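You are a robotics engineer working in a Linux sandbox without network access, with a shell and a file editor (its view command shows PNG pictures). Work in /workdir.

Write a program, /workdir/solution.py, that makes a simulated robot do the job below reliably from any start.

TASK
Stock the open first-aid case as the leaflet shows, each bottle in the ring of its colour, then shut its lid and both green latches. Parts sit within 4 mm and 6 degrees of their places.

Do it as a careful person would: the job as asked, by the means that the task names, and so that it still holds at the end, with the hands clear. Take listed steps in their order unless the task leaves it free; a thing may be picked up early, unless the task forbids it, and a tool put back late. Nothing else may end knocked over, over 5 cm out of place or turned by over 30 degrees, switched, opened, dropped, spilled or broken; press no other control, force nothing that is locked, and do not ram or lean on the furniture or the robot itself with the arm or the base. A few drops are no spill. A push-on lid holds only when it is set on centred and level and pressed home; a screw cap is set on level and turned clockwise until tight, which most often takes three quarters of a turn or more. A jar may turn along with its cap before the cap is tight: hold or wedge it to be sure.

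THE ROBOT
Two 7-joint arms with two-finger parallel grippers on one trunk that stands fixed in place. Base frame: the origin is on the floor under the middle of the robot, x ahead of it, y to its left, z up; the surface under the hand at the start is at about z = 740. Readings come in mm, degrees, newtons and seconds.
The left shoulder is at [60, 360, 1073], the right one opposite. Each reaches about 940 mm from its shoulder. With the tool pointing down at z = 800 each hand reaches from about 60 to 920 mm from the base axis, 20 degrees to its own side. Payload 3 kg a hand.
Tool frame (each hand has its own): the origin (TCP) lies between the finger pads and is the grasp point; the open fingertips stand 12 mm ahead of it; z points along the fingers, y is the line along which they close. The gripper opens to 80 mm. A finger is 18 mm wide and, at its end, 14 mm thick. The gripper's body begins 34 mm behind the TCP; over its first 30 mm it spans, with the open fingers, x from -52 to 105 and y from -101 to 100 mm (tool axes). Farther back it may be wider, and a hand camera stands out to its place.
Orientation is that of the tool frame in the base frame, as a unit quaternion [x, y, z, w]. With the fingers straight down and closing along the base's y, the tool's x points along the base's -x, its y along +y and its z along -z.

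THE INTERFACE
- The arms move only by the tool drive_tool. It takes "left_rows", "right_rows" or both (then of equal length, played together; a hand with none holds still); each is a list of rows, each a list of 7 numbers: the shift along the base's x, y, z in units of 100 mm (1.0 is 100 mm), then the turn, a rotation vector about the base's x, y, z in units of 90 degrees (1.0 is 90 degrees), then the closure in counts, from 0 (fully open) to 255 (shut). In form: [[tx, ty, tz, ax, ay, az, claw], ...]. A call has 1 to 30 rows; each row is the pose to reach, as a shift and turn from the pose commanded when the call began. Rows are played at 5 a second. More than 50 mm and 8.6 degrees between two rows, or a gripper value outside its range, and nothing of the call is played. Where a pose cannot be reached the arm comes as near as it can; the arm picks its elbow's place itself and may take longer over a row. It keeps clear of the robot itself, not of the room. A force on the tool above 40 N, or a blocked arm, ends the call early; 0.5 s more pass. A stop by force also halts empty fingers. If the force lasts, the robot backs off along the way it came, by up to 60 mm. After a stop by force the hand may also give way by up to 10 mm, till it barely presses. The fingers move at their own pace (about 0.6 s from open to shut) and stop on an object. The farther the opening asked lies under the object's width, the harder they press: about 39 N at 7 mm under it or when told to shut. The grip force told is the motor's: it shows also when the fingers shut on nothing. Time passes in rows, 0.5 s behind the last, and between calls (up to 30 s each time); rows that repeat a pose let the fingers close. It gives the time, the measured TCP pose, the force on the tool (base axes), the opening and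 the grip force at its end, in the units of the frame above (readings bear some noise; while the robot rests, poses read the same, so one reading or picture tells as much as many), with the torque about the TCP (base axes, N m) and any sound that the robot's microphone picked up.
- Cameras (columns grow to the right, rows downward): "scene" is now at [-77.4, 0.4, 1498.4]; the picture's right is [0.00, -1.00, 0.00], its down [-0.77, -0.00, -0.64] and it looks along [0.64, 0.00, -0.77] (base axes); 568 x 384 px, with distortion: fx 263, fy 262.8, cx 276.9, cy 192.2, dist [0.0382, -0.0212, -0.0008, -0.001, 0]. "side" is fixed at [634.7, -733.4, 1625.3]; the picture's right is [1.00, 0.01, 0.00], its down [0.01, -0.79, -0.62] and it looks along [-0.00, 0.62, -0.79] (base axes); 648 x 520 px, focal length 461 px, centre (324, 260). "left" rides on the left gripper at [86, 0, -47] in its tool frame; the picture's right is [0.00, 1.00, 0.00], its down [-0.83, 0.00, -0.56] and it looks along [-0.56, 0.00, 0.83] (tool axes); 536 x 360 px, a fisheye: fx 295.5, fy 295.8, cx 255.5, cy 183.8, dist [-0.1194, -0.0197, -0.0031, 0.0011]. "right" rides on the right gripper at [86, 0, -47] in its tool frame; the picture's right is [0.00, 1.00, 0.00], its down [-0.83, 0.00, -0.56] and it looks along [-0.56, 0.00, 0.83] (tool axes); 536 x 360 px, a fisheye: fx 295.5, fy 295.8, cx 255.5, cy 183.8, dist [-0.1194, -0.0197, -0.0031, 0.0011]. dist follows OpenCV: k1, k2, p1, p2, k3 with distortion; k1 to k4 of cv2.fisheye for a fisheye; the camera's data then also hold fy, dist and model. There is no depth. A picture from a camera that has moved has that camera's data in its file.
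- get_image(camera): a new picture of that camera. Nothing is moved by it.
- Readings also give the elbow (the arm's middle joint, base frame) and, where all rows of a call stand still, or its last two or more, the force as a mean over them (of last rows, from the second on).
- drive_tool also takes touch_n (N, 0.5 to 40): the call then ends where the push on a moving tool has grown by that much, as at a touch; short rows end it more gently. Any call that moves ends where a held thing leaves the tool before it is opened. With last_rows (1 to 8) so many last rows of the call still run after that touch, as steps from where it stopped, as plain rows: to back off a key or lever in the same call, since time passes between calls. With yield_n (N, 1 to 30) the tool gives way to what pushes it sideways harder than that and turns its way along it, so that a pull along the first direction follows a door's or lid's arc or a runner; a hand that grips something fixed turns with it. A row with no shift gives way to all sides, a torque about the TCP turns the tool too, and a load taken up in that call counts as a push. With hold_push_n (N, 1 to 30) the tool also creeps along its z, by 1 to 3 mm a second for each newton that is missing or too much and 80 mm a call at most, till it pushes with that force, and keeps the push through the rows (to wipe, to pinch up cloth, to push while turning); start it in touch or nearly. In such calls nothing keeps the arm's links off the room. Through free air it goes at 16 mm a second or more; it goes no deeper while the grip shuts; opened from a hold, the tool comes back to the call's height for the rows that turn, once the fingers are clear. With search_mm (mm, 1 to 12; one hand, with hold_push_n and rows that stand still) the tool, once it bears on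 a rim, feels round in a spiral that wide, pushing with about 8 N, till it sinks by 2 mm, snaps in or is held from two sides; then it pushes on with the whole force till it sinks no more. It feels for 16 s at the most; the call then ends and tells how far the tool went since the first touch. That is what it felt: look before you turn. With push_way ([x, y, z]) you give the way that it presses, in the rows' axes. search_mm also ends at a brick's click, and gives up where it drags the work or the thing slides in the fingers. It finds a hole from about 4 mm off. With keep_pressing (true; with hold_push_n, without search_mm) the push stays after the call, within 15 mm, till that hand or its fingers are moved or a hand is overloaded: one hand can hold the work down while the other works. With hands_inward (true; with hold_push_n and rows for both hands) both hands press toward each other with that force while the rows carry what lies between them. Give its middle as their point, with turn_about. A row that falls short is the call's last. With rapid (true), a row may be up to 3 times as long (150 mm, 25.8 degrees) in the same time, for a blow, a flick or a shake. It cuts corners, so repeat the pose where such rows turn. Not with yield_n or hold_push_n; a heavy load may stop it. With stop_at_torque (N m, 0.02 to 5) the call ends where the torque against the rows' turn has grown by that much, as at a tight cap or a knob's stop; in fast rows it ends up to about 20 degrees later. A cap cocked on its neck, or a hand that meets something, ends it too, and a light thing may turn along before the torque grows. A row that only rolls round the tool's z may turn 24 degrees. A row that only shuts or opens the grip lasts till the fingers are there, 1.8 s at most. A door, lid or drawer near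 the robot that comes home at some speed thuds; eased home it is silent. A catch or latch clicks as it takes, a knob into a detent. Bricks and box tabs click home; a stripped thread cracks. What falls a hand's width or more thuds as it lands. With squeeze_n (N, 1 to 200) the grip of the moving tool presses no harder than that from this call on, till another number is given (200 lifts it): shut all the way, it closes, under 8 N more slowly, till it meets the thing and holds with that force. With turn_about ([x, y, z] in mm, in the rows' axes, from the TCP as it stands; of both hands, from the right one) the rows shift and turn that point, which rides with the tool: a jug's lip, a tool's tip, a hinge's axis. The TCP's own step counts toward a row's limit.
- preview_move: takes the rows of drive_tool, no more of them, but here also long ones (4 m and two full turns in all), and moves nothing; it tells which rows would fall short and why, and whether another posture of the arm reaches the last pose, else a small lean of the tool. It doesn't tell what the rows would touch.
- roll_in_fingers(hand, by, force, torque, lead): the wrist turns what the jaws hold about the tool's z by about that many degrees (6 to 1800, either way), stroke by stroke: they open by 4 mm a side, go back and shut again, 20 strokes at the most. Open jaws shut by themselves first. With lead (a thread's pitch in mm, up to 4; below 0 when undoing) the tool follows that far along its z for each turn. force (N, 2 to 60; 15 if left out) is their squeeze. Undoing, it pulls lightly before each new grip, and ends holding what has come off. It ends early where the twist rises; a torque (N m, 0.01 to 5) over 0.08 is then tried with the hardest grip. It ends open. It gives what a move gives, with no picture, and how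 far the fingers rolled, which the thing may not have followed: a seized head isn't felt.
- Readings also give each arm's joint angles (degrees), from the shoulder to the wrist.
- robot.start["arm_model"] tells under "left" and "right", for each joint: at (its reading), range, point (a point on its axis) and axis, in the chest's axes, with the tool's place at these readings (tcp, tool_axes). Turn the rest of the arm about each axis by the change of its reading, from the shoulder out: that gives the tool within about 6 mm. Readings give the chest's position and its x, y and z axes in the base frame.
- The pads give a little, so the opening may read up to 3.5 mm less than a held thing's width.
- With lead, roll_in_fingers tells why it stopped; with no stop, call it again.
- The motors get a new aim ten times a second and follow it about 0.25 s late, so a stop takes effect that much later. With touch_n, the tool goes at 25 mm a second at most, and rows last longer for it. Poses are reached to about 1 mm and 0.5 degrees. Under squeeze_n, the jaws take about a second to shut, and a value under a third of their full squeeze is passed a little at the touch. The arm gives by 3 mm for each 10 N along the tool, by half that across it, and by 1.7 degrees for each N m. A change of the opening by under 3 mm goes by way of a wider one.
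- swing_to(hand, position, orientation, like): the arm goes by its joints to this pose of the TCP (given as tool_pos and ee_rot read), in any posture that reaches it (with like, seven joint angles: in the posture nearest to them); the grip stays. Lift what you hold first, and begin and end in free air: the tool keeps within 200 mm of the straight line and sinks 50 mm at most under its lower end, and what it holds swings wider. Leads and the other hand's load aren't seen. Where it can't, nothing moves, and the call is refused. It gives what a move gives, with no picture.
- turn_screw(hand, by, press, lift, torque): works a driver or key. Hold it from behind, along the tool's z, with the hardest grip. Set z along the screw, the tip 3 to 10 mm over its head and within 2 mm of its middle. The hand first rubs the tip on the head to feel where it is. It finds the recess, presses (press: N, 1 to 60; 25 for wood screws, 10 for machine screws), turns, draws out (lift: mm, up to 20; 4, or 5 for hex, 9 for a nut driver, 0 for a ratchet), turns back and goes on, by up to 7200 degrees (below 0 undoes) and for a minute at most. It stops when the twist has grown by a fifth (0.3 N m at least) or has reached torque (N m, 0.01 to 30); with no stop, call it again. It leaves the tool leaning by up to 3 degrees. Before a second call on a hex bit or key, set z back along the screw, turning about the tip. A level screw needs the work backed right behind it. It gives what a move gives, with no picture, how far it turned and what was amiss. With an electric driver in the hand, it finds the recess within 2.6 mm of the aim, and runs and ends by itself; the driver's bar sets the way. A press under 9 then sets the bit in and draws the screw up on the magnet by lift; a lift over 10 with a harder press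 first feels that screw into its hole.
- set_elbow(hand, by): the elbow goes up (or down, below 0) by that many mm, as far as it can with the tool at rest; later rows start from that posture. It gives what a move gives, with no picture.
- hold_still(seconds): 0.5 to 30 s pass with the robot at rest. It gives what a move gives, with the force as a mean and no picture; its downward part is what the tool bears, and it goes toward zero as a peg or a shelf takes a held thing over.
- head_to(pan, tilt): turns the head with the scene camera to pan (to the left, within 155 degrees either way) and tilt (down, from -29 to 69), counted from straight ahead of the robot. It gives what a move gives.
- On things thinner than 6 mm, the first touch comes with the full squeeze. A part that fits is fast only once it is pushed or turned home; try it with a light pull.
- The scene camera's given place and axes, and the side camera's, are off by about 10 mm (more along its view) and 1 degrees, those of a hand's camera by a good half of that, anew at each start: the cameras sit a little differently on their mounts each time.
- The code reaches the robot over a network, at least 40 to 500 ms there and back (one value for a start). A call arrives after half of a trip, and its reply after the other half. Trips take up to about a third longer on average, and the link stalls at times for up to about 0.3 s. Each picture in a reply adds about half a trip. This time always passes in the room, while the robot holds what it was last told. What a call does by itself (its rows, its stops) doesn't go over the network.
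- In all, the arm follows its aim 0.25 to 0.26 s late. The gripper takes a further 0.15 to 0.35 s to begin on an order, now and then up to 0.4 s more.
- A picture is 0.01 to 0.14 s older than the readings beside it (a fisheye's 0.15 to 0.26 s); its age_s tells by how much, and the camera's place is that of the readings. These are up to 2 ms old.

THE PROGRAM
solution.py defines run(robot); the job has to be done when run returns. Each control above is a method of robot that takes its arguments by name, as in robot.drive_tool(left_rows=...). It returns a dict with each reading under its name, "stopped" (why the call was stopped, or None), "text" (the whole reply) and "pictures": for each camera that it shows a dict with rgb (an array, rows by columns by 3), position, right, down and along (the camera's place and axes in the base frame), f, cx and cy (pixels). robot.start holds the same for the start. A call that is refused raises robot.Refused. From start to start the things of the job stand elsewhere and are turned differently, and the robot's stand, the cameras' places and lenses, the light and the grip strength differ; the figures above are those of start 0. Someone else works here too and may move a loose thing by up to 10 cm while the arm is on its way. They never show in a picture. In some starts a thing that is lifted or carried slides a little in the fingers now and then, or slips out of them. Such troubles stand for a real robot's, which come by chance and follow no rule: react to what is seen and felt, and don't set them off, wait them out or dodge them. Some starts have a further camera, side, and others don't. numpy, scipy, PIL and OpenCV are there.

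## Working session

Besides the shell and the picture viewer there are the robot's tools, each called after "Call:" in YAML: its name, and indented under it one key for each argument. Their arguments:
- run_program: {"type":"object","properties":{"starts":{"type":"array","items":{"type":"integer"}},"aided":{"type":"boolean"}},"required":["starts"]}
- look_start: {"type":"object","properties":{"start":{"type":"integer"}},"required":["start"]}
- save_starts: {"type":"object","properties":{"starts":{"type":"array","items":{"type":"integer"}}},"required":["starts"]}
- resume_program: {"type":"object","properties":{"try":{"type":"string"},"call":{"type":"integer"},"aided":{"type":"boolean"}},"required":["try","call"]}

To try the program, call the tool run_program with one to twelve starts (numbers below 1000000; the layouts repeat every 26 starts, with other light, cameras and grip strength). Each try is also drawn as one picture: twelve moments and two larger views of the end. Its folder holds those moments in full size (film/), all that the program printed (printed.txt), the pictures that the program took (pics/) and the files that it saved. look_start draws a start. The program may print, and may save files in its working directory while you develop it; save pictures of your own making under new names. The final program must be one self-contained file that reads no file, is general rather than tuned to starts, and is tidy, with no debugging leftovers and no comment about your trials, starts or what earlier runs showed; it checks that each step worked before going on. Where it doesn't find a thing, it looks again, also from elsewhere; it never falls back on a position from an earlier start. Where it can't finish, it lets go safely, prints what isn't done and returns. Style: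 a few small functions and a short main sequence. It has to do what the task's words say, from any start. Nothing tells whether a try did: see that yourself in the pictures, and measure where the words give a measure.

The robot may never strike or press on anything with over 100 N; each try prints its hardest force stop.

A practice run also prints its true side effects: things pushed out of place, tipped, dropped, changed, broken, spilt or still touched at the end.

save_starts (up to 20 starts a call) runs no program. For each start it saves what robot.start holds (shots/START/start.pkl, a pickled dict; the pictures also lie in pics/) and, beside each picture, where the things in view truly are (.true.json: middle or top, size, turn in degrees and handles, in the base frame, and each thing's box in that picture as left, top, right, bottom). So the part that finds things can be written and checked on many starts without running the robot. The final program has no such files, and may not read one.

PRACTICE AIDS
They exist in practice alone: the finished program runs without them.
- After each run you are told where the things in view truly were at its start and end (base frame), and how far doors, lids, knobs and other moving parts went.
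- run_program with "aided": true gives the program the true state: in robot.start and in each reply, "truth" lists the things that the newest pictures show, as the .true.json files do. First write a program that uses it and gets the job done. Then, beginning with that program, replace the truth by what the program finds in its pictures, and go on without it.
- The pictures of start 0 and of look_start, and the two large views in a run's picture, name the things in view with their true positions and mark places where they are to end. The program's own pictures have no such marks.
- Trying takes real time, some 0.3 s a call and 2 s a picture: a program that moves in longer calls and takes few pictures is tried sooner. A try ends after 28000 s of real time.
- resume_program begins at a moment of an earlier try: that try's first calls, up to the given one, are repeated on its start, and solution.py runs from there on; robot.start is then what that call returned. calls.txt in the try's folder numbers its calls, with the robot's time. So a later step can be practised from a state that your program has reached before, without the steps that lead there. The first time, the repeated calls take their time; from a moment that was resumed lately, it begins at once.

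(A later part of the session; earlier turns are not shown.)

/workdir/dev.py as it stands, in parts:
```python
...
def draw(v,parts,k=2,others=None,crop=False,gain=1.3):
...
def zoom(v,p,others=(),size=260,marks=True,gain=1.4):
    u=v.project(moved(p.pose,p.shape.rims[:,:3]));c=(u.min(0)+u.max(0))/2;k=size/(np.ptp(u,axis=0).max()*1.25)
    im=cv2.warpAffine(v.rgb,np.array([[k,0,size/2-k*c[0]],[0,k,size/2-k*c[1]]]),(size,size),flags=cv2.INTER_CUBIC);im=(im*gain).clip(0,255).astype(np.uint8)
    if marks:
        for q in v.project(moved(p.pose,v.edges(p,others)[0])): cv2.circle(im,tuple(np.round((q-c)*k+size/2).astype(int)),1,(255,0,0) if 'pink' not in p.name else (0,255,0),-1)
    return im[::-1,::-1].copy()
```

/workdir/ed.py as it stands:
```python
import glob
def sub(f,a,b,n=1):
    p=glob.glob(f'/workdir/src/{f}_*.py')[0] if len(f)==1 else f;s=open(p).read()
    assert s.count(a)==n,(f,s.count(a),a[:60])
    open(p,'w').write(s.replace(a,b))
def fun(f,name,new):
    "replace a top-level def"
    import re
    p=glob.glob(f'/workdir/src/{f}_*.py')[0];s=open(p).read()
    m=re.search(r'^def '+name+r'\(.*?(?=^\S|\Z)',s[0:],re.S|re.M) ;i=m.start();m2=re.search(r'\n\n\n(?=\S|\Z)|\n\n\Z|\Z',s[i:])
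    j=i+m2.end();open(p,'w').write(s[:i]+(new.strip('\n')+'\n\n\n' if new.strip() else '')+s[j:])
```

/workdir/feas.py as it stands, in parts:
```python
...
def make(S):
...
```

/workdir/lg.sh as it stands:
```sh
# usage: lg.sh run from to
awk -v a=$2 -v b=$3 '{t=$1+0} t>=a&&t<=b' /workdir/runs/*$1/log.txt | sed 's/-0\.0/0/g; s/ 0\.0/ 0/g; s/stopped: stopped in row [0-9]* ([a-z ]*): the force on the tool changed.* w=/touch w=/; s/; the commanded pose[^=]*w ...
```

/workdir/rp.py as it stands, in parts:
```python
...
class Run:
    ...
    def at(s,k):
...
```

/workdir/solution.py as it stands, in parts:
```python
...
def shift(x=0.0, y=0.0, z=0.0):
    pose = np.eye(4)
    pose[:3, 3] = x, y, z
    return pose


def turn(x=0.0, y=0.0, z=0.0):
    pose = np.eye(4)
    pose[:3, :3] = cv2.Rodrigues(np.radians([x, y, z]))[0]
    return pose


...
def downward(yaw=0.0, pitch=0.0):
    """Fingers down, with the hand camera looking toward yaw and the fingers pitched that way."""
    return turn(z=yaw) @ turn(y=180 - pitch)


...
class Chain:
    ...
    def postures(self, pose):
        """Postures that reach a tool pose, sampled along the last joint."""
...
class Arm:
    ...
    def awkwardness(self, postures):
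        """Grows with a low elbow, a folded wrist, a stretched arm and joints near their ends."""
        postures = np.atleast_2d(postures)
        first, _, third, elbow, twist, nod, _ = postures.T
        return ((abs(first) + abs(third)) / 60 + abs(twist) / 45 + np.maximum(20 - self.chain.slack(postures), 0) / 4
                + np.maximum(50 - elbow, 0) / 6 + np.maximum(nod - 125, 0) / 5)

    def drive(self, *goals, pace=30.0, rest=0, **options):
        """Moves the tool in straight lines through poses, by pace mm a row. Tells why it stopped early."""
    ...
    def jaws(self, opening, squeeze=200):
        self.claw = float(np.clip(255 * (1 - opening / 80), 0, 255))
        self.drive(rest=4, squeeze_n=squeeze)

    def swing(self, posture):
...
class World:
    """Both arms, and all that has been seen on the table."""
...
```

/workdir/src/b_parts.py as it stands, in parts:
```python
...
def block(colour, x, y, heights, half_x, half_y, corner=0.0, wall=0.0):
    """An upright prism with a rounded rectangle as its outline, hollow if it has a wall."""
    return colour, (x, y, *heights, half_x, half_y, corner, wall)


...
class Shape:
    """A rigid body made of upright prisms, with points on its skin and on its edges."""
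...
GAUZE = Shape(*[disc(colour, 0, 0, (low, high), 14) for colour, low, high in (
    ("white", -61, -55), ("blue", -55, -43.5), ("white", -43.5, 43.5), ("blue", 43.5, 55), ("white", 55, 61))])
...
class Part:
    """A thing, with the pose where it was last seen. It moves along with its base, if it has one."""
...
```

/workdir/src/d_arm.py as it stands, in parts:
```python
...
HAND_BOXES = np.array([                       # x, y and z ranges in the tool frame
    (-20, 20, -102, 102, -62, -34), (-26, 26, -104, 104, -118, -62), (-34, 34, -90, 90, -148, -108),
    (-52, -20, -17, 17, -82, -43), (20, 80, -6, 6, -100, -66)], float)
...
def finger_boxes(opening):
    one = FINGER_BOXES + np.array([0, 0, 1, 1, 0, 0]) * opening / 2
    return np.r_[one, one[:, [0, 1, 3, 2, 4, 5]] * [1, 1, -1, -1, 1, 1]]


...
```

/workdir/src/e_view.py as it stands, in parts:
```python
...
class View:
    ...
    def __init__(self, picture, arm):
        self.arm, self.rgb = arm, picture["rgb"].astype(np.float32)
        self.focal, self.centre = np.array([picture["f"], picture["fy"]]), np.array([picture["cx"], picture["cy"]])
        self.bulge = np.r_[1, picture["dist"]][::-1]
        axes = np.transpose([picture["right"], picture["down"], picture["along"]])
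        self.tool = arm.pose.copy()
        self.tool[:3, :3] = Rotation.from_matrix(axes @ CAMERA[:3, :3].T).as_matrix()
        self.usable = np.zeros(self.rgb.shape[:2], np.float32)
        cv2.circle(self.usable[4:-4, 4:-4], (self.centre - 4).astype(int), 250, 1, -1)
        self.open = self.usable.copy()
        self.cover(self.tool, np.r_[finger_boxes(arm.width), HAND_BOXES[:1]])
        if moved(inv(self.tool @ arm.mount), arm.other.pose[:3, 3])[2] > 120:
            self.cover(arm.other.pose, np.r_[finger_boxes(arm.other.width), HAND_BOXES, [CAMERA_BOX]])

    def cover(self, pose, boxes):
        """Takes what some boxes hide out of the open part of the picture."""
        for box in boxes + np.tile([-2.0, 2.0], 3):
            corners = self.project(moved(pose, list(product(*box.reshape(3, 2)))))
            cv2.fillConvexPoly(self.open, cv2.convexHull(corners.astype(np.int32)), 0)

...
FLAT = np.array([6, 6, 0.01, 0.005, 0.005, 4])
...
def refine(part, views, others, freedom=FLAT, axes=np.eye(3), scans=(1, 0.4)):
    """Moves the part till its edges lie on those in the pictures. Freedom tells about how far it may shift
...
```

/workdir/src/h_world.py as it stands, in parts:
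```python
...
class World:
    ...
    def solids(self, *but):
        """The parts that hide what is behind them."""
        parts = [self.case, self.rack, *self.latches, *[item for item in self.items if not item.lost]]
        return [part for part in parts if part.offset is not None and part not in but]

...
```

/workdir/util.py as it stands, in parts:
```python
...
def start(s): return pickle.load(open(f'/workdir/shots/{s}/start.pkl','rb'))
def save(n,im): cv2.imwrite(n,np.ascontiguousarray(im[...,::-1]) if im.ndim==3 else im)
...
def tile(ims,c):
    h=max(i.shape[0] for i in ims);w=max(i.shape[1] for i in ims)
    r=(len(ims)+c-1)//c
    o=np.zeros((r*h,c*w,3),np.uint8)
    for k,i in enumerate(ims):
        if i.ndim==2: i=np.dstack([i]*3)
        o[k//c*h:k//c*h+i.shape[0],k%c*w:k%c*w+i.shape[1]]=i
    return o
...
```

```bash
cd /workdir && cat > x1.py <<'E'
def run(robot):
    w=World(robot);L=w.arms[0]
    get=lambda tr,n:[t for t in tr if n in t['name']][0]
    t=get(robot.start['truth'],'carton');k=get(robot.start['truth'],'case')
    C=shift(*k['centre'][:2],740)@turn(z=k['yaw'])@shift(y=-2.5)
    T=shift(*t['centre'][:2],785)@turn(z=t['yaw'])@downward(-90)
    Q=L.chain.postures(shift(z=150)@T);L.swing(Q[L.awkwardness(Q).argmin()]);L.drive(T,pace=15,rest=2);L.claw=255;L.drive(rest=4)
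    G=C@shift(200,25,45.5)@downward(-90)
    print(L.drive(shift(z=100)@T,shift(z=100)@G,G,pace=15))
    L.drive(shift(*(-C[:3,0]*14))@L.aim,pace=2)
    c=lambda o:255*(1-o/80)
    where=lambda:np.dot(get(robot.get_image(camera='scene')['truth'],'case')['centre'],-C[:3,0])
    d=8;S=dict(squeeze_n=200)
    for name,os,kw in [('j',[56.6],{}),('j',[56.6],{}),('j',[56.6]*4,{}),('j',[56.6]*4,{}),('j',[56.6]*4,S),('j',[56.6]*4,S),('j',[56.6],S),('two',[56.6],{}),('two',[56.6],{}),('two',[56.6]*4,{}),('two',[56.6]*4,{}),('two',[56]*4,{}),('two',[58]*4,{}),('j',[58]*4,{}),('j',[60]*4,{})]:
        L.claw=255;L.drive(rest=4,**({} if name=='j' and os[0]<57 else S));L.drive(shift(*(-C[:3,0]*(d+1)))@L.aim,pace=2,rest=2)
        if name=='two': L.jaws(0,3)
        a=where();w0=L.width
        r=robot.drive_tool(left_rows=[[0]*6+[c(o)] for o in os],**kw);L.claw=c(os[-1]);d=where()-a
        L.drive(shift(z=3)@L.aim,L.aim,pace=2);d2=where()-a
        print(name,len(os),len(kw),os[0],w0,'->',r['left_gripper_width'],'pushed',round(d,1),round(d2,1));d=d2
E
cat src/*.py x1.py > solution.py; sh lg.sh 019_start5 255 620 | head -90
```

```text
256s #28 spot syrup carton 0.54 [-0.1 -0.3 0 0 0 -0.1] err[-0.4 -0.2 0]
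261s #29 grip syrup carton 50.50 [0 0.2 -0.5 0.2 -0.2 0]
269s heard: thud
269s stopped: stopped in row 7 (left hand): the held thing left the tool w=0.0 at [599.9, 422.3, 1038.0]
269s #30 TROUBLE case a move was stopped: stopped in row 7 (left hand): the held thing left the tool; the commanded pose is now the measured
280s #31 seek syrup carton False [1.8 -0.2 20.0]
280s #32 plan syrup carton left True 19.69 [0.0 0 41.1]
290s #33 spot syrup carton 0.68 [0 -0.2 0 0 0 0.1] err[-0.3 -0.2 0]
294s #34 spot syrup carton 0.56 [0 -0.1 0 0 0 -0.1] err[-0.3 -0.3 0]
299s #35 grip syrup carton 50.90 [-0.3 -0.2 -0.2 -0.2 0 0.1]
312s #36 load syrup carton 0.60 0.83 2.34 [-0.5 -0.1 2.0 0.3 0.1 0] err[-0.4 -0.5 0]
318s #37 load syrup carton 0.59 0.66 1.34 [-0.3 -1.0 0.4 0.3 -0.3 0.1] err[-0.4 -0.4 0]
318s #38 spot case 0.56 [0.2 0.1 0 0 0 0] err[0.5 0.8 0.1]
324s #39 load syrup carton 0.60 0.84 2.03 [-0.7 0 1.1 0.5 -0.5 -0.2] err[-0.2 0.3 0.3]
330s #40 load syrup carton 0.50 0.76 1.95 [-0.7 0 1.2 0.4 -0.4 -0.2] err[-0.2 0.3 0.3]
330s #41 spot case 0.44 [0.2 0.1 0 0 0 -0.1] err[0.7 0.8 0.1]
334s #42 down syrup carton 0 2 26 0.32 [0.3 -1.0 -0.6] False
341s #43 spot case 0.48 [-6.2 -1.4 0 0 0 -0.2] err[0.5 0.5 0.1]
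341s #44 insp syrup carton 0.77 [4.2 1.0 -0.1] 0.84 [6.1 0.7] 0.78 err[-0.1 -0.1 -0.9]
353s #45 spot syrup carton 0.59 [0.0 -0.3 0 0 0 -0.3] err[-0.1 0.3 0.1]
361s touch w=0.0 at [460.3, -81.5, 796.1]
363s #46 drag syrup carton [-5.9 -1.4 0 0 0 0.1] [0.1 -2.2 5.5] None
366s #47 spot syrup carton 0.54 [0.6 -0.5 0 0 0 0.1] err[-0.5 0.4 0.1]
366s #48 plan wipes pack left True 20.63 [0.0 0 29.9]
380s #49 spot wipes pack 0.57 [-0.4 -0.1 0 0 0 -0.2] err[-0.4 0.1 0.4]
384s #50 spot wipes pack 0.49 [0.4 0.3 0 0 0 0.4] err[-0.1 0.4 0.4]
389s #51 grip wipes pack 51.30 [-0.4 0.4 0.2 -0.1 -0.1 0.1]
402s #52 load wipes pack 0.21 0.54 4.41 [-1.9 0 0.8 0.2 -2.9 0] err[-0.1 -0.2 2.6]
407s #53 load wipes pack 0.31 0.53 5.00 [-2.1 0.1 2.4 0 -1.9 -0.3] err[-0.1 -0.2 2.6]
407s #54 spot case 0.53 [-0.1 0 0 0 0 -0.1] err[0.4 0.5 0.1]
413s #55 load wipes pack 0.51 0.58 0.84 [0.2 -0.2 -0.1 0.1 0.1 0.5] err[0.8 -1.8 -0.4]
413s #56 spot case 0.44 [0.2 0 0 0 0 0] err[0.6 0.5 0.1]
416s #57 down wipes pack 0 2 32 09 [-0.7 -0.2 -0.8] False
424s #58 spot case 0.52 [3.7 0 0 0 0 0.3] err[0.2 0.4 0.1]
424s #59 insp wipes pack 0.56 [-1.2 -0.3 -2.3] 0.78 [4.0 2.3] 0.83 err[-0.2 -1.4 -2.0]
435s #60 spot wipes pack 0.65 [-0.2 1.8 0 0 0 0] err[-0.4 0.4 -2.0]
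442s touch w=0.0 at [540.8, -76.7, 785.6]
444s #61 drag wipes pack [2.7 1.8 0 0 0 2.3] [-0.7 0.4 4.2] None
447s #62 spot wipes pack 0.66 [-0.6 -0.2 0 0 0 -1.6] err[-0.3 1.0 -2.0]
451s #63 spot wipes pack 0.66 [-0.1 0 0 0 0 0] err[-0.4 1.0 -2.0]
458s touch w=0.0 at [542.9, -74.7, 785.3]
459s #64 drag wipes pack [0.9 -1.6 0 0 0 1.6] [-1.6 -0.5 3.5] None
462s #65 spot wipes pack 0.67 [-0.1 1.7 0 0 0 -1.2] err[-0.6 1.1 -2.0]
467s #66 spot wipes pack 0.67 [0.1 -0.5 0 0 0 0] err[-0.5 0.6 -2.0]
474s touch w=0.0 at [543.8, -74.8, 785.3]
475s #67 drag wipes pack [0.2 -1.7 0 0 0 1.2] [0.0 0.7 4.3] None
478s #68 spot wipes pack 0.67 [0.3 0.2 0 0 0 -1.0] err[0 1.1 -2.0]
478s #69 plan bottle carrier right True 6.04 [0.0 0 74.0]
489s #70 spot bottle carrier 0.61 [-0.5 0.1 0 0 0 0] err[-0.4 0.2 0]
489s #71 watch beige roll 01
493s #72 spot bottle carrier 0.50 [0.2 -0.2 0 0 0 0] err[-0.3 0 0]
498s #73 grip bottle carrier 13.70 [-0.1 -0.4 0.2 0.1 -0.1 -0.1]
507s #74 load bottle carrier 0.62 0.64 1.09 [0.3 0.2 -0.5 0.1 -0.4 0.3] err[0.4 -0.4 0.2]
507s #75 spot case 0.35 [-0.3 0.4 0 0 0 -0.1] err[-0.1 0.8 0.1]
511s #76 load bottle carrier 0.62 0.64 1.13 [0.3 0.2 -0.4 0 -0.4 0.3] err[0.1 -0.2 0]
511s #77 spot case 0.35 [0.4 0.1 0 0 0 0] err[0.4 1.0 0.1]
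522s #78 down bottle carrier 0 72 0 -0.37 [0.8 0.5 2.4] False
529s #79 spot case 0.52 [-0.1 -0.1 0 0 0 0] err[0.3 0.8 0.1]
529s #80 insp bottle carrier 0.63 [-0.1 0.4 -0.3] 0.62 [0.9 0.9] 0.51 err[-0.7 0.1 -0.5]
541s #81 seek beige roll False [0.2 -0.4 24.0]
541s #82 plan iodine bottle right True 11.26 [0.0 0 80.0]
549s #83 spot iodine bottle 0.37 [0.7 0.2 0 0 0 0] err[1.6 -0.6 0]
553s #84 spot iodine bottle 0.29 [0.3 0.1 0 0 0 0] err[2.0 -0.5 0]
558s #85 grip iodine bottle 25.00 [0.2 -0.5 0.2 0.1 0 0]
568s #86 load iodine bottle 0.40 0.53 3.22 [0.2 0.1 -2.4 -0.2 2.2 0.2] err[0.8 0.7 16.0]
572s #87 load iodine bottle 0.37 0.46 0.96 [0.3 0.4 -0.7 -0.3 0.7 0.4] err[0.7 0.5 16.0]
572s #88 spot case 0.41 [-0.2 0.1 0 0 0 -0.1] err[0.1 0.9 0.1]
572s #89 spot bottle carrier 0.42 [0.1 0.6 0 0 0 -0.2] err[-0.3 0.3 0.2]
579s #90 load iodine bottle 0.23 0.45 3.51 [-3.3 0.3 -0.6 -0.1 0.1 0.1] err[1.1 0.5 15.8]
581s #91 load iodine bottle 0.22 0.27 8.18 [-0.8 0.4 -0.5 0 4.9 0] err[0.9 0.4 15.7]
581s #92 spot case 0.47 [0.4 -0.3 0 0 0 0.2] err[0.5 0.7 0.1]
585s touch w=24.2 at [615.7, -96.7, 843.9]
585s #93 down iodine bottle 0 18 0 16.24 [-0.3 -0.3 0.1] True
591s #94 load iodine bottle 0.24 0.34 5.62 [-4.2 0.1 -1.1 0.1 0.9 -0.2] err[0.7 0.6 16.2]
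591s #95 spot case 0.45 [-0.2 0.2 0 0 0 0] err[0.2 0.8 0.1]
591s #96 spot bottle carrier 0.22 [-1.1 -0.8 0 0 0 -0.1] err[-0.3 -0.3 0.2]
595s touch w=24.2 at [609.8, -98.6, 844.3]
595s #97 down iodine bottle 1 18 0 19.79 [1.2 -0.1 1.6] True
601s #98 load iodine bottle 0.28 0.44 5.35 [4.6 -0.3 -2.5 0 2.5 0] err[3.7 1.7 19.3]
601s #99 spot case 0.46 [-0.1 -0.2 0 0 0 -0.1] err[0.1 0.6 0.1]
605s touch w=24.0 at [612.2, -98.5, 844.3]
605s #100 down iodine bottle 2 18 0 19.60 [-0.2 0.4 0.5] True
610s #101 load iodine bottle 0.28 0.42 9.14 [-1.8 0.7 -1.9 -0.2 -5.8 0.2] err[1.3 0.2 18.7]
610s #102 spot case 0.48 [0.2 -0.1 0 0 0 0] err[0.3 0.5 0.1]
615s touch w=23.8 at [618.2, -95.7, 844.2]
615s #103 down iodine bottle 3 18 0 22.18 [0.9 0.4 0.7] True
```

Call:
run_program:
  starts: [0]
  aided: true

```text
start 0: the program ran to its end; ended at 131 s after 117 calls; force stops 0; side effects: none; picture: runs/020_start0/film.png
truly, at the start (base frame, mm): first-aid case middle [509.0, 0.0, 780.0], turned 138.0 degrees; low divider middle [721.0, 187.0, 767.0], turned -92.0 degrees; tall divider middle [771.0, 186.0, 780.0], turned -92.0 degrees; chest syrup carton middle [387.0, 412.0, 760.0], turned 52.0 degrees; blue wipes pack middle [632.0, 489.0, 754.0], turned -157.0 degrees; spirit bottle middle [651.0, -289.0, 798.0], turned 60.0 degrees; lotion bottle middle [634.0, -381.0, 789.0], turned -168.0 degrees; saline bottle middle [688.0, -203.0, 788.0], turned 80.0 degrees; iodine bottle middle [900.0, -403.0, 784.0], turned -116.0 degrees; bottle carrier middle [791.0, -221.0, 784.0], turned 178.0 degrees; sleeved gauze bandage middle [490.0, -244.0, 754.0], turned -157.0 degrees; sleeved gauze bandage middle [568.0, -275.0, 754.0], turned 176.0 degrees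; pink strapping roll middle [794.0, -404.0, 752.0], turned -74.0 degrees; pink strapping roll middle [724.0, -452.0, 752.0], turned -52.0 degrees; blue strapping roll middle [430.0, -505.0, 752.0], turned 118.0 degrees; blue strapping roll middle [340.0, -251.0, 752.0], turned 149.0 degrees
truly, at the end (base frame, mm): first-aid case middle [602.0, -95.0, 780.0], turned 134.0 degrees; low divider middle [721.0, 187.0, 767.0], turned -92.0 degrees; tall divider middle [771.0, 186.0, 780.0], turned -92.0 degrees; chest syrup carton middle [446.0, 28.0, 760.0], turned 138.0 degrees; blue wipes pack middle [632.0, 489.0, 754.0], turned -157.0 degrees; spirit bottle middle [651.0, -289.0, 798.0], turned 60.0 degrees; lotion bottle middle [634.0, -381.0, 789.0], turned -168.0 degrees; saline bottle middle [701.0, -217.0, 788.0], turned 78.0 degrees; iodine bottle middle [900.0, -403.0, 784.0], turned -116.0 degrees; bottle carrier middle [792.0, -222.0, 784.0], turned 177.0 degrees; sleeved gauze bandage middle [490.0, -244.0, 754.0], turned -157.0 degrees; sleeved gauze bandage middle [568.0, -275.0, 754.0], turned 176.0 degrees; pink strapping roll middle [794.0, -404.0, 752.0], turned -74.0 degrees; pink strapping roll middle [724.0, -452.0, 752.0], turned -52.0 degrees; blue strapping roll middle [430.0, -505.0, 752.0], turned 118.0 degrees; blue strapping roll middle [340.0, -251.0, 752.0], turned 149.0 degrees
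None
j 1 0 56.6 50.7 -> 56.4 pushed 6.4 6.4
j 1 0 56.6 50.7 -> 56.5 pushed 4.2 4.2
j 4 0 56.6 50.7 -> 56.6 pushed 9.2 9.2
j 4 0 56.6 50.3 -> 56.7 pushed 4.9 4.9
j 4 1 56.6 50.4 -> 56.8 pushed 5.6 5.6
j 4 1 56.6 50.6 -> 56.7 pushed 8.5 8.5
j 1 1 56.6 50.7 -> 56.4 pushed 9.2 9.2
two 1 0 56.6 51.6 -> 56.6 pushed 7.1 7.1
two 1 0 56.6 51.2 -> 56.4 pushed 2.8 2.8
two 4 0 56.6 51.7 -> 57.5 pushed 9.1 9.1
two 4 0 56.6 51.9 -> 56.3 pushed 9.1 9.1
two 4 0 56 51.6 -> 57.3 pushed 7.7 7.7
two 4 0 58 51.7 -> 56.6 pushed 8.5 8.5
j 4 0 58 50.8 -> 57.5 pushed 5.6 5.6
j 4 0 60 50.2 -> 60.2 pushed 7.1 7.1
```

```bash
cd /workdir; sh lg.sh 019_start5 60 255 | grep -E "load|down|insp" ; sh lg.sh 019_start5 620 1100 | grep -E "load" | awk '{print $1,$NF}' | tr '\n' ' '; sh lg.sh 019_start5 1029 1100; echo; sh lg.sh 019_start8 0 1100 | grep -vE "spot (case|bottle c)|plan|touch w" | cut -c1-125 | sed -n 18,200p
```

```text
132s #5 load low divider 0.77 0.82 2.30 [-0.9 0 1.7 0 -0.3 0.1] err[-0.4 0.8 0.4]
136s #7 load low divider 0.68 0.78 2.45 [-0.9 0 1.9 0 -0.3 0.1] err[-0.2 0.1 0.2]
141s #8 load low divider 0.83 0.83 0.94 [-0.4 0.1 -0.2 -0.2 -0.5 0.1] err[-0.4 0.8 0.2]
152s #10 down low divider 0 72 0 -0.18 [0.0 -0.3 0.7] True
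160s #12 insp low divider 0.74 [0 0.6 0.1] 0.82 [1.2 1.8] 0.94 err[-0.4 0.9 1.2]
199s #17 load tall divider 0.60 0.78 8.55 [-1.0 -0.1 7.8 0 0.4 0.1] err[-0.2 0.9 5.0]
204s #18 load tall divider 0.69 0.80 4.52 [-0.6 0 3.1 -0.3 0.8 0.1] err[-0.1 1.2 5.4]
209s #20 load tall divider 0.62 0.78 5.62 [-0.3 -0.1 4.5 0.5 -0.7 0] err[-0.6 -0.7 2.5]
214s #21 load tall divider 0.72 0.74 1.51 [0.1 0.1 0.8 0 -0.4 0.2] err[-0.6 -0.5 2.3]
225s #23 down tall divider 0 72 0 2.57 [-0.8 -0.8 0.4] True
233s #25 insp tall divider 0.83 [-0.4 0.6 0.1] 0.90 [3.3 1.0] 0.94 err[0.2 -1.9 -3.1]
622s 20.8] 634s 21.1] 645s 21.5] 657s 22.4] 669s 22.3] 681s 21.4] 692s 20.7] 704s 20.6] 724s 21.6] 730s 21.7] 736s 20.5] 747s 20.8] 758s 20.7] 771s 21.5] 783s 20.6] 795s 21.4] 806s 21.3] 819s 21.5] 831s 20.5] 843s 20.6] 855s 21.4] 866s 21.2] 882s 21.0] 888s 20.8] 895s 20.4] 898s 20.3] 910s 19.9] 921s 20.6] 933s 19.3] 944s 19.9] 956s 19.7] 967s 19.8] 979s 19.5] 990s 19.4] 1001s 18.2] 1013s 20.1] 1024s 19.6] 1047s 19.1] 1050s 19.1] 1063s 21.0] 1063s 21.0] 1029s #222 TROUBLE case the iodine bottle does not go in
1047s #223 load iodine bottle 0.45 0.54 6.63 [-1.0 -0.2 -6.3 0.1 1.1 -0.1] err[0.9 0.6 19.1]
1050s #224 load iodine bottle 0.43 0.62 8.35 [-1.0 0 -2.7 0 5.2 -0.1] err[0.9 0.4 19.1]
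1053s #225 TROUBLE case a move was stopped: the arm fell short
1063s #226 load iodine bottle 0.43 0.55 4.16 [-2.6 -0.4 3.0 0.2 -1.8 -0.3] err[0.4 -0.6 21.0]
1063s #227 load iodine bottle 0.43 0.55 4.16 [-2.6 -0.4 3.0 0.2 -1.8 -0.3] err[0.4 -0.6 21.0]
1066s #228 TROUBLE case a move was stopped: the arm fell short

232s #26 insp tall divider 0.61 [-0.2 -0.4 -0.1] 0.81 [1.7 1.4] 0.93 err[0.1 0.8 -1.3]
248s #28 spot syrup carton 0.51 [0 -0.1 0 0 0 -0.3] err[-0.1 0.1 0]
252s #29 spot syrup carton 0.46 [-0.2 -0.3 0 0 0 0.3] err[-0.4 -0.2 0]
257s #30 grip syrup carton 50.70 [-0.2 1.2 -0.5 -0.1 0.1 0.1]
271s #31 load syrup carton 0.26 0.80 2.68 [-1.8 0.1 1.6 -0.2 -0.3 -0.1] err[1.1 -0.1 0.3]
277s #32 load syrup carton 0.49 0.61 2.58 [-1.8 0 1.5 -0.3 -0.3 0.1] err[1.1 -0.1 0.3]
284s #34 load syrup carton 0.70 0.81 2.56 [-0.9 0.2 -1.0 0.1 -1.0 -0.1] err[-0.7 0.6 -0.5]
288s #35 load syrup carton 0.67 0.71 0.76 [0.3 0.5 0.1 -0.3 0.2 0] err[-0.7 0.7 -0.5]
291s #37 down syrup carton 0 2 26 -0.65 [-0.4 0.3 -2.2] False
299s #39 insp syrup carton 0.67 [3.1 -0.4 0.4] 0.86 [5.1 0.4] 0.70 err[-0.4 0.7 -0.8]
321s #40 spot syrup carton 0.55 [0.3 -0.1 0 0 0 0.1] err[-0.2 0.6 -0.8]
331s #41 drag syrup carton [-0.6 -5.0 0 0 0 -0.3] [-0.2 1.4 4.6] None
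334s #42 spot syrup carton 0.50 [0.2 0.1 0 0 0 0.4] err[0.4 -0.4 -0.8]
352s #44 spot wipes pack 0.46 [-0.1 -0.3 0 0 0 -0.3] err[0.2 0.3 0.4]
356s #45 spot wipes pack 0.28 [-0.1 -0.1 0 0 0 0.1] err[0.0 0.2 0.4]
362s #46 grip wipes pack 51.30 [-0.3 0.5 0 0 0.1 0.1]
372s #47 load wipes pack 0.32 0.59 4.29 [-1.8 0 2.8 -0.1 0.8 0] err[0.2 -0.5 0.2]
378s #48 load wipes pack 0.49 0.58 3.07 [-0.3 -0.1 -1.6 -0.1 -1.2 -0.4] err[0.2 -0.5 0.2]
384s #50 load wipes pack 0.37 0.49 7.10 [-2.5 0.2 -2.4 0.2 -3.8 0.5] err[0.5 0.2 1.4]
390s #51 load wipes pack 0.44 0.54 6.80 [-2.2 0.3 -2.5 0.4 -3.5 0.7] err[0.5 0.3 1.4]
394s #53 down wipes pack 0 2 36 0.55 [-0.9 0.7 -0.3] False
402s #55 insp wipes pack 0.49 [-0.8 0 0.1] 0.73 [3.1 0.7] 0.72 err[-1.4 0.5 -1.4]
422s #56 spot wipes pack 0.49 [1.9 0.1 0 0 0 0.3] err[0.5 0.6 -1.4]
431s #57 drag wipes pack [1.4 1.8 0 0 0 0] [-0.2 -0.9 4.6] None
434s #58 spot wipes pack 0.41 [-0.5 -0.6 0 0 0 0] err[0.5 -0.2 -1.4]
450s #61 watch beige roll 0.17
460s #63 grip bottle carrier 13.60 [-0.6 -0.2 0.2 0 0 0.1]
473s #64 load bottle carrier 0.66 0.66 0.73 [-0.5 0.1 -0.1 0 -0.4 0.1] err[-0.1 -0.4 -0.3]
477s #66 load bottle carrier 0.65 0.66 0.77 [-0.5 0.1 -0.2 0 -0.4 0] err[0.2 -0.7 0.3]
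489s #68 down bottle carrier 0 72 0 -0.16 [1.0 0.6 0.7] False
497s #70 insp bottle carrier 0.65 [-0.1 -0.2 0] 0.66 [0.5 0.7] 0.62 err[0.4 0 0]
507s #72 spot iodine bottle 0.38 [0.5 0.3 0 0 0 0] err[1.2 0.3 0]
507s #73 watch beige roll 0.22
512s #74 spot iodine bottle 0.31 [0.0 0.3 0 0 0 0] err[1.3 0.6 0]
512s #75 watch beige roll 0.19
517s #76 grip iodine bottle 24.80 [0.5 0.3 0.4 0.2 -0.1 -0.2]
527s #77 load iodine bottle 0.46 0.63 1.51 [0.4 -0.3 -1.3 0.3 -0.1 -0.1] err[-0.3 0.9 -0.2]
534s #80 load iodine bottle 0.41 0.57 2.73 [2.6 0.1 -0.4 0.1 2.6 0] err[-0.3 0.1 -0.6]
538s #81 load iodine bottle 0.51 0.71 2.41 [1.6 -0.2 -1.7 0.2 0.7 -0.1] err[-0.5 0.1 -0.7]
544s #84 down iodine bottle 0 18 0 1.58 [0.1 0 0.5] True
552s #87 insp iodine bottle 0.52 [-0.8 -0.1 0] 0.56 [0.6 0.5] 0.39 err[0.3 -1.4 -0.8]
563s #89 spot saline bottle 0.47 [0.1 0.5 0 0 0 0] err[1.4 0.8 0]
568s #90 spot saline bottle 0.39 [0.3 0.2 0 0 0 0] err[1.7 1.0 0]
573s #91 grip saline bottle 25.10 [0 -1.1 0.4 0.1 0.2 0]
582s #92 load saline bottle 0.60 0.74 2.30 [1.7 -0.3 -1.5 0.2 0.4 -0.1] err[-1.9 1.3 -0.8]
587s #93 load saline bottle 0.56 0.63 2.40 [1.9 -0.7 -1.2 0.3 0.9 -0.1] err[-1.3 1.1 -1.0]
594s #96 load saline bottle 0.46 0.70 2.75 [2.3 -0.2 -1.3 0.1 1.0 0] err[-1.9 0.9 -0.5]
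598s #97 load saline bottle 0.58 0.68 2.34 [2.1 -0.3 -0.8 0.1 1.4 0] err[-1.9 0.8 -0.5]
604s #100 down saline bottle 0 18 0 0.69 [-0.2 -1.1 0.1] True
611s #103 insp saline bottle 0.48 [0.0 0.6 0] 0.60 [2.0 2.0] 0.72 err[-0.2 0.6 -2.1]
625s #105 spot lotion bottle 0.47 [0.1 0.2 0 0 0 0] err[0.2 0.1 0]
629s #106 spot lotion bottle 0.37 [-0.1 -0.3 0 0 0 0] err[0.1 -0.2 0]
629s #107 watch beige roll 0.14
634s #108 grip lotion bottle 24.60 [-0.1 0.8 0 0.2 -0.2 0]
642s #109 load lotion bottle 0.52 0.68 2.43 [0.7 0.6 -2.0 -0.6 0 0] err[0.1 0.5 0.1]
648s #110 load lotion bottle 0.58 0.65 2.09 [0 0.6 -0.7 -0.6 -1.1 0] err[0.1 0.5 -0.2]
655s #113 load lotion bottle 0.64 0.70 2.91 [0.9 0.4 -2.5 -0.3 -0.3 0] err[0.2 0.7 0.1]
660s #116 down lotion bottle 0 18 0 04 [-0.9 -1.0 0.3] True
668s #119 insp lotion bottle 0.53 [0.9 0.1 0] 0.57 [0.5 1.7] 0.74 err[0.7 0.4 -0.1]
683s #121 spot spirit bottle 0.47 [-0.5 0.2 0 0 0 0] err[0.4 0.7 0]
687s #122 spot spirit bottle 0.35 [0.2 -0.4 0 0 0 0] err[0.7 0.3 0]
692s #123 grip spirit bottle 25.50 [0.3 0 -1.3 0 -0.1 0.1]
701s #124 load spirit bottle 0.66 0.67 1.14 [0.6 -0.6 -0.6 0.4 -0.1 -0.1] err[0.3 -0.2 1.8]
708s #127 load spirit bottle 0.61 0.72 1.92 [0.5 -0.7 0.8 0.7 0.8 -0.3] err[0.2 -0.1 0.7]
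714s #130 down spirit bottle 0 18 0 1.82 [-1.0 -0.1 0.2] True
721s #133 insp spirit bottle 0.48 [0.4 -0.6 0] 0.57 [1.8 1.0] 0.48 err[0.4 0.4 -2.0]
737s #135 spot tray 0.42 [0.1 -0.1 0 0 0 -0.1]
741s #136 spot tray 0.36 [-0.3 0.2 0 0 0 0]
746s #137 grip tray 13.40 [0.4 0.4 -0.2 0.1 0.1 0.1]
760s #138 load tray 0.60 0.60 0.77 [0.2 0.1 -0.4 -0.2 -0.1 0.2]
766s #140 load tray 0.58 0.61 0.69 [0.2 0.1 -0.4 -0.1 0 0.2]
772s #142 down tray 0 26 0 2.04 [-0.5 0.7 -0.2] True
780s #144 insp tray 0.46 [0.4 0.6 -0.6] 0.61 [2.2 0.5] 0.80
799s #146 spot gauze bandage 00 [-0.1 0.3 0 0 0 -0.1] err[-81.7 -28.1 0]
799s #147 TROUBLE case the gauze bandage is not where it was
818s #148 seek gauze bandage False [82.9 28.4 14.0]
829s #150 spot gauze bandage 0.56 [-1.4 0.4 0 0 0 0] err[-0.1 0.4 0]
829s #151 watch pink roll 0.24
833s #152 spot gauze bandage 0.35 [0.2 0 0 0 0 -0.1] err[0.1 0.3 0]
838s #153 grip gauze bandage 26.80 [0.0 0 -0.3 -0.1 -0.1 -0.1]
846s #154 load gauze bandage 0.36 0.47 6.42 [0.7 0 -4.0 0 -2.2 0.1] err[-0.1 0.1 -0.7]
850s #155 load gauze bandage 0.40 0.53 3.66 [1.6 0.1 -1.1 0 1.8 -0.1] err[-0.2 0 -0.7]
850s #157 spot tray 0.42 [-0.1 1.0 0 0 0 -0.2]
855s #158 load gauze bandage 0.36 0.41 3.96 [0.3 0 -2.0 0 -1.8 0.2] err[1.0 -0.6 0.8]
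855s #160 spot tray 0.45 [-0.3 1.6 0 0 0 -0.1]
859s #161 down gauze bandage 0 4 22 -0.28 [-0.1 -1.1 -0.4] False
867s #163 spot tray 0.45 [0.0 -1.2 0 0 0 -0.1]
867s #164 insp gauze bandage 0.51 [-2.0 2.9 0.3] 0.60 [4.2 0.4] 0.67 err[-0.3 -0.5 1.2]
882s #166 spot gauze bandage 0.50 [0.2 0.9 0 0 0 -0.2] err[1.0 1.3 0]
886s #167 spot gauze bandage 0.27 [0.3 0.9 0 0 0 0.1] err[1.3 2.3 0]
891s #168 grip gauze bandage 27.30 [0.4 -0.9 -0.3 0 -0.1 -0.1]
902s #169 load gauze bandage 0.31 0.56 4.43 [2.3 0 -2.8 0 -0.8 0.3] err[-3.3 0.5 0.7]
906s #170 load gauze bandage 0.34 0.52 6.35 [3.6 0 -2.5 0 2.4 -0.4] err[-3.1 0.4 0.5]
906s #172 spot tray 0.34 [1.7 -2.0 0 0 0 0]
906s #173 TROUBLE case the fingers have no room to let the gauze bandage go
919s #174 load gauze bandage 0.41 0.41 0.44 [-0.1 -0.1 0.1 0 -0.1 -0.2] err[1.6 -0.8 1.7]
939s #176 spot gauze bandage 0.41 [-2.9 1.9 0 0 0 -0.6] err[-0.9 0.9 0]
943s #177 spot gauze bandage 0.35 [-1.0 0 0 0 0 0.3] err[-1.9 0.9 0]
948s #178 grip gauze bandage 26.90 [0.4 0.3 -0.6 0.1 0 0]
957s #179 load gauze bandage 0.46 0.49 1.63 [0.8 0.1 -0.7 0 0.6 0.4] err[-1.9 -0.2 0.7]
957s #181 spot tray 0.28 [-0.2 0.5 0 0 0 0]
963s #182 load gauze bandage 0.35 0.45 1.75 [0.4 0.1 0.6 0 0.9 0.2] err[-2.1 0.5 0.1]
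963s #184 spot tray 0.17 [-0.2 0.8 0 0 0 0]
963s #185 TROUBLE case the tray is not where it was
987s #186 seek case 0.13
994s #187 seek case 0.10
1007s #188 seek case 07
1019s #189 seek case 07
```

```bash
cd /workdir && cat > t.py <<'E'
from rp import *
R=Run('019_start8');ims=[]
for k in (90,96,50,167,169,184):
    w,p,V=R.at(k);v=V[0];im=draw(v,[p],1,w.solids(p),gain=1.2);im[(v.open<1)[::-1,::-1],2]=200;ims.append(im)
save('v/a.png',tile(ims,3))
E
python t.py
```

```text
(no output)
```

View /workdir/v/a.png

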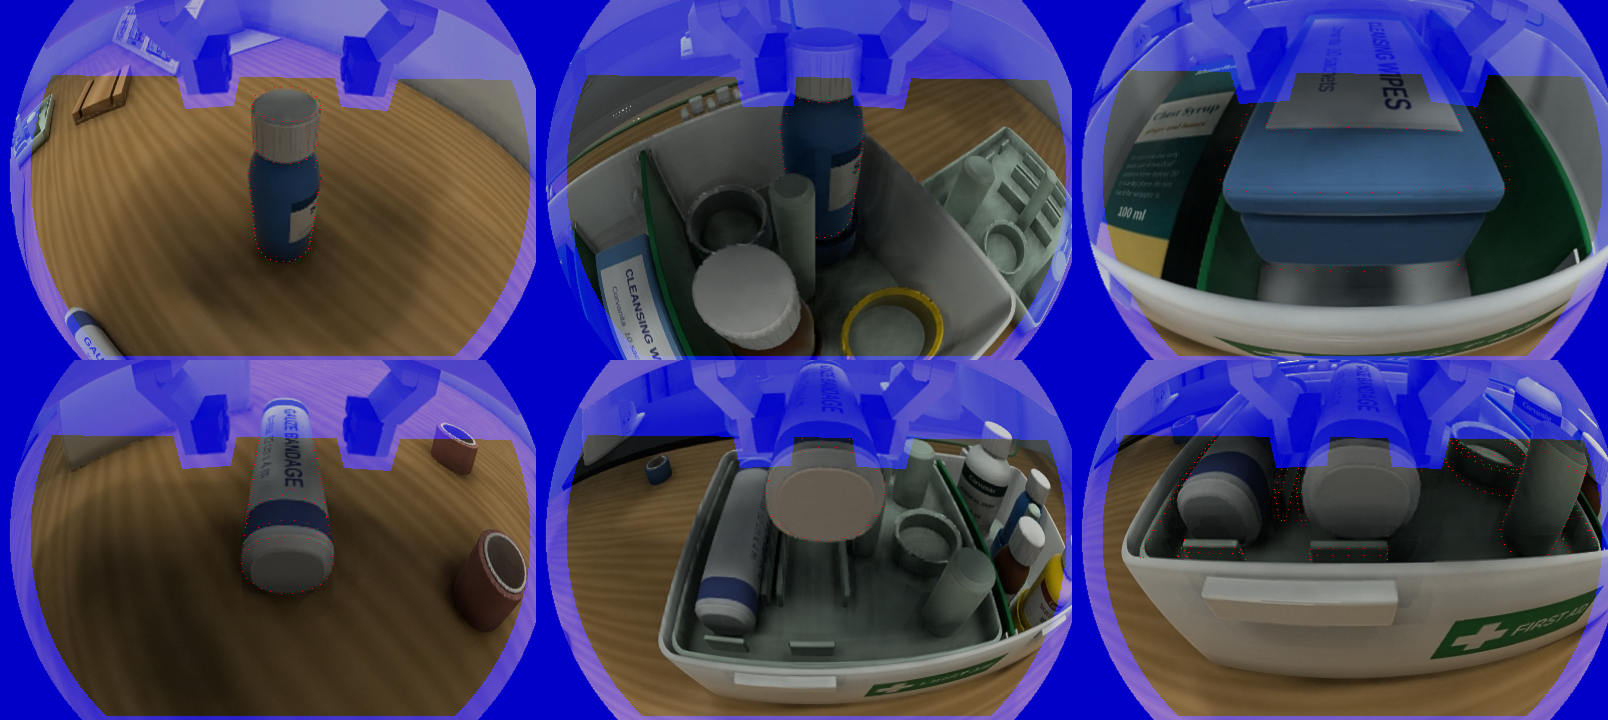

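```bash
cd /workdir && python - <<'E'
from ed import *
sub('e','self.cover(self.tool, np.r_[finger_boxes(arm.width), HAND_BOXES[:1]])','self.cover(self.tool, finger_boxes(arm.width))')
E
cat > fitm.py <<'E'
from rp import *
def cases(name,runs,tags=('spot',)):
    out=[]
    for n in runs:
        R=Run(n)
        for k,r in enumerate(R.rec):
            if r['tag'] in tags and name in r['line']:
                w,p,V=R.at(k)
                if p.base is None and float(r['line'].split('[')[0].split()[-1])>.2: out.append((p.pose,V[:1]))
    return out
def fit(make,x,C,steps,names):
    def score(x):
        s=make(*x);return np.mean([refine(Part('x',s,T),V,[],FLAT*[1,1,1,1,1,.3],scans=()) for T,V in C])
    x=np.array(x,float);best=score(x);print(len(C),best)
    for st in steps:
        for i in range(len(x)):
            for d in (st,-st):
                while True:
                    y=x.copy();y[i]+=d;s=score(y)
                    if s>best+.001: x,best=y,s
                    else: break
        print(dict(zip(names.split(),x.round(1).tolist())),round(best,3),flush=True)
    return make(*x)
if __name__=='__main__':
  runs=['015_start1','019_start0','019_start1','019_start5','019_start8'];ims=[]
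  C=cases('wipes',runs)
  s=fit(lambda a,b,c,d,e,f,g,h,i:Shape(block('blue',0,0,(0,c),a,b,3),block('blue',0,0,(c,h),d,e,i),block('white',0,0,(28.7,28.9),f,g)),(24.5,59.5,21,26,61,20.3,45.3,28,4),C,(1,.4),'bx by lidz lx ly wx wy top corner')
  for T,V in C[:8:2]+C[1:8:2]: p=Part('w',s,T);refine(p,V,[],scans=());ims.append(zoom(V[0],p,[],380,gain=1.8))
  C=cases('gauze',runs)
  for T,V in C[:4]: p=Part('w',GAUZE,T);refine(p,V,[],scans=());ims.append(zoom(V[0],p,[],380,gain=1.8))
  save('v/a.png',tile(ims,4))
E
python fitm.py
```

```text
10 0.70014316
{'bx': 25.5, 'by': 59.5, 'lidz': 21.0, 'lx': 26.0, 'ly': 61.0, 'wx': 20.3, 'wy': 45.3, 'top': 27.0, 'corner': 4.0} 0.774
{'bx': 25.5, 'by': 59.9, 'lidz': 21.4, 'lx': 26.0, 'ly': 61.4, 'wx': 20.3, 'wy': 45.3, 'top': 27.0, 'corner': 4.0} 0.809
```

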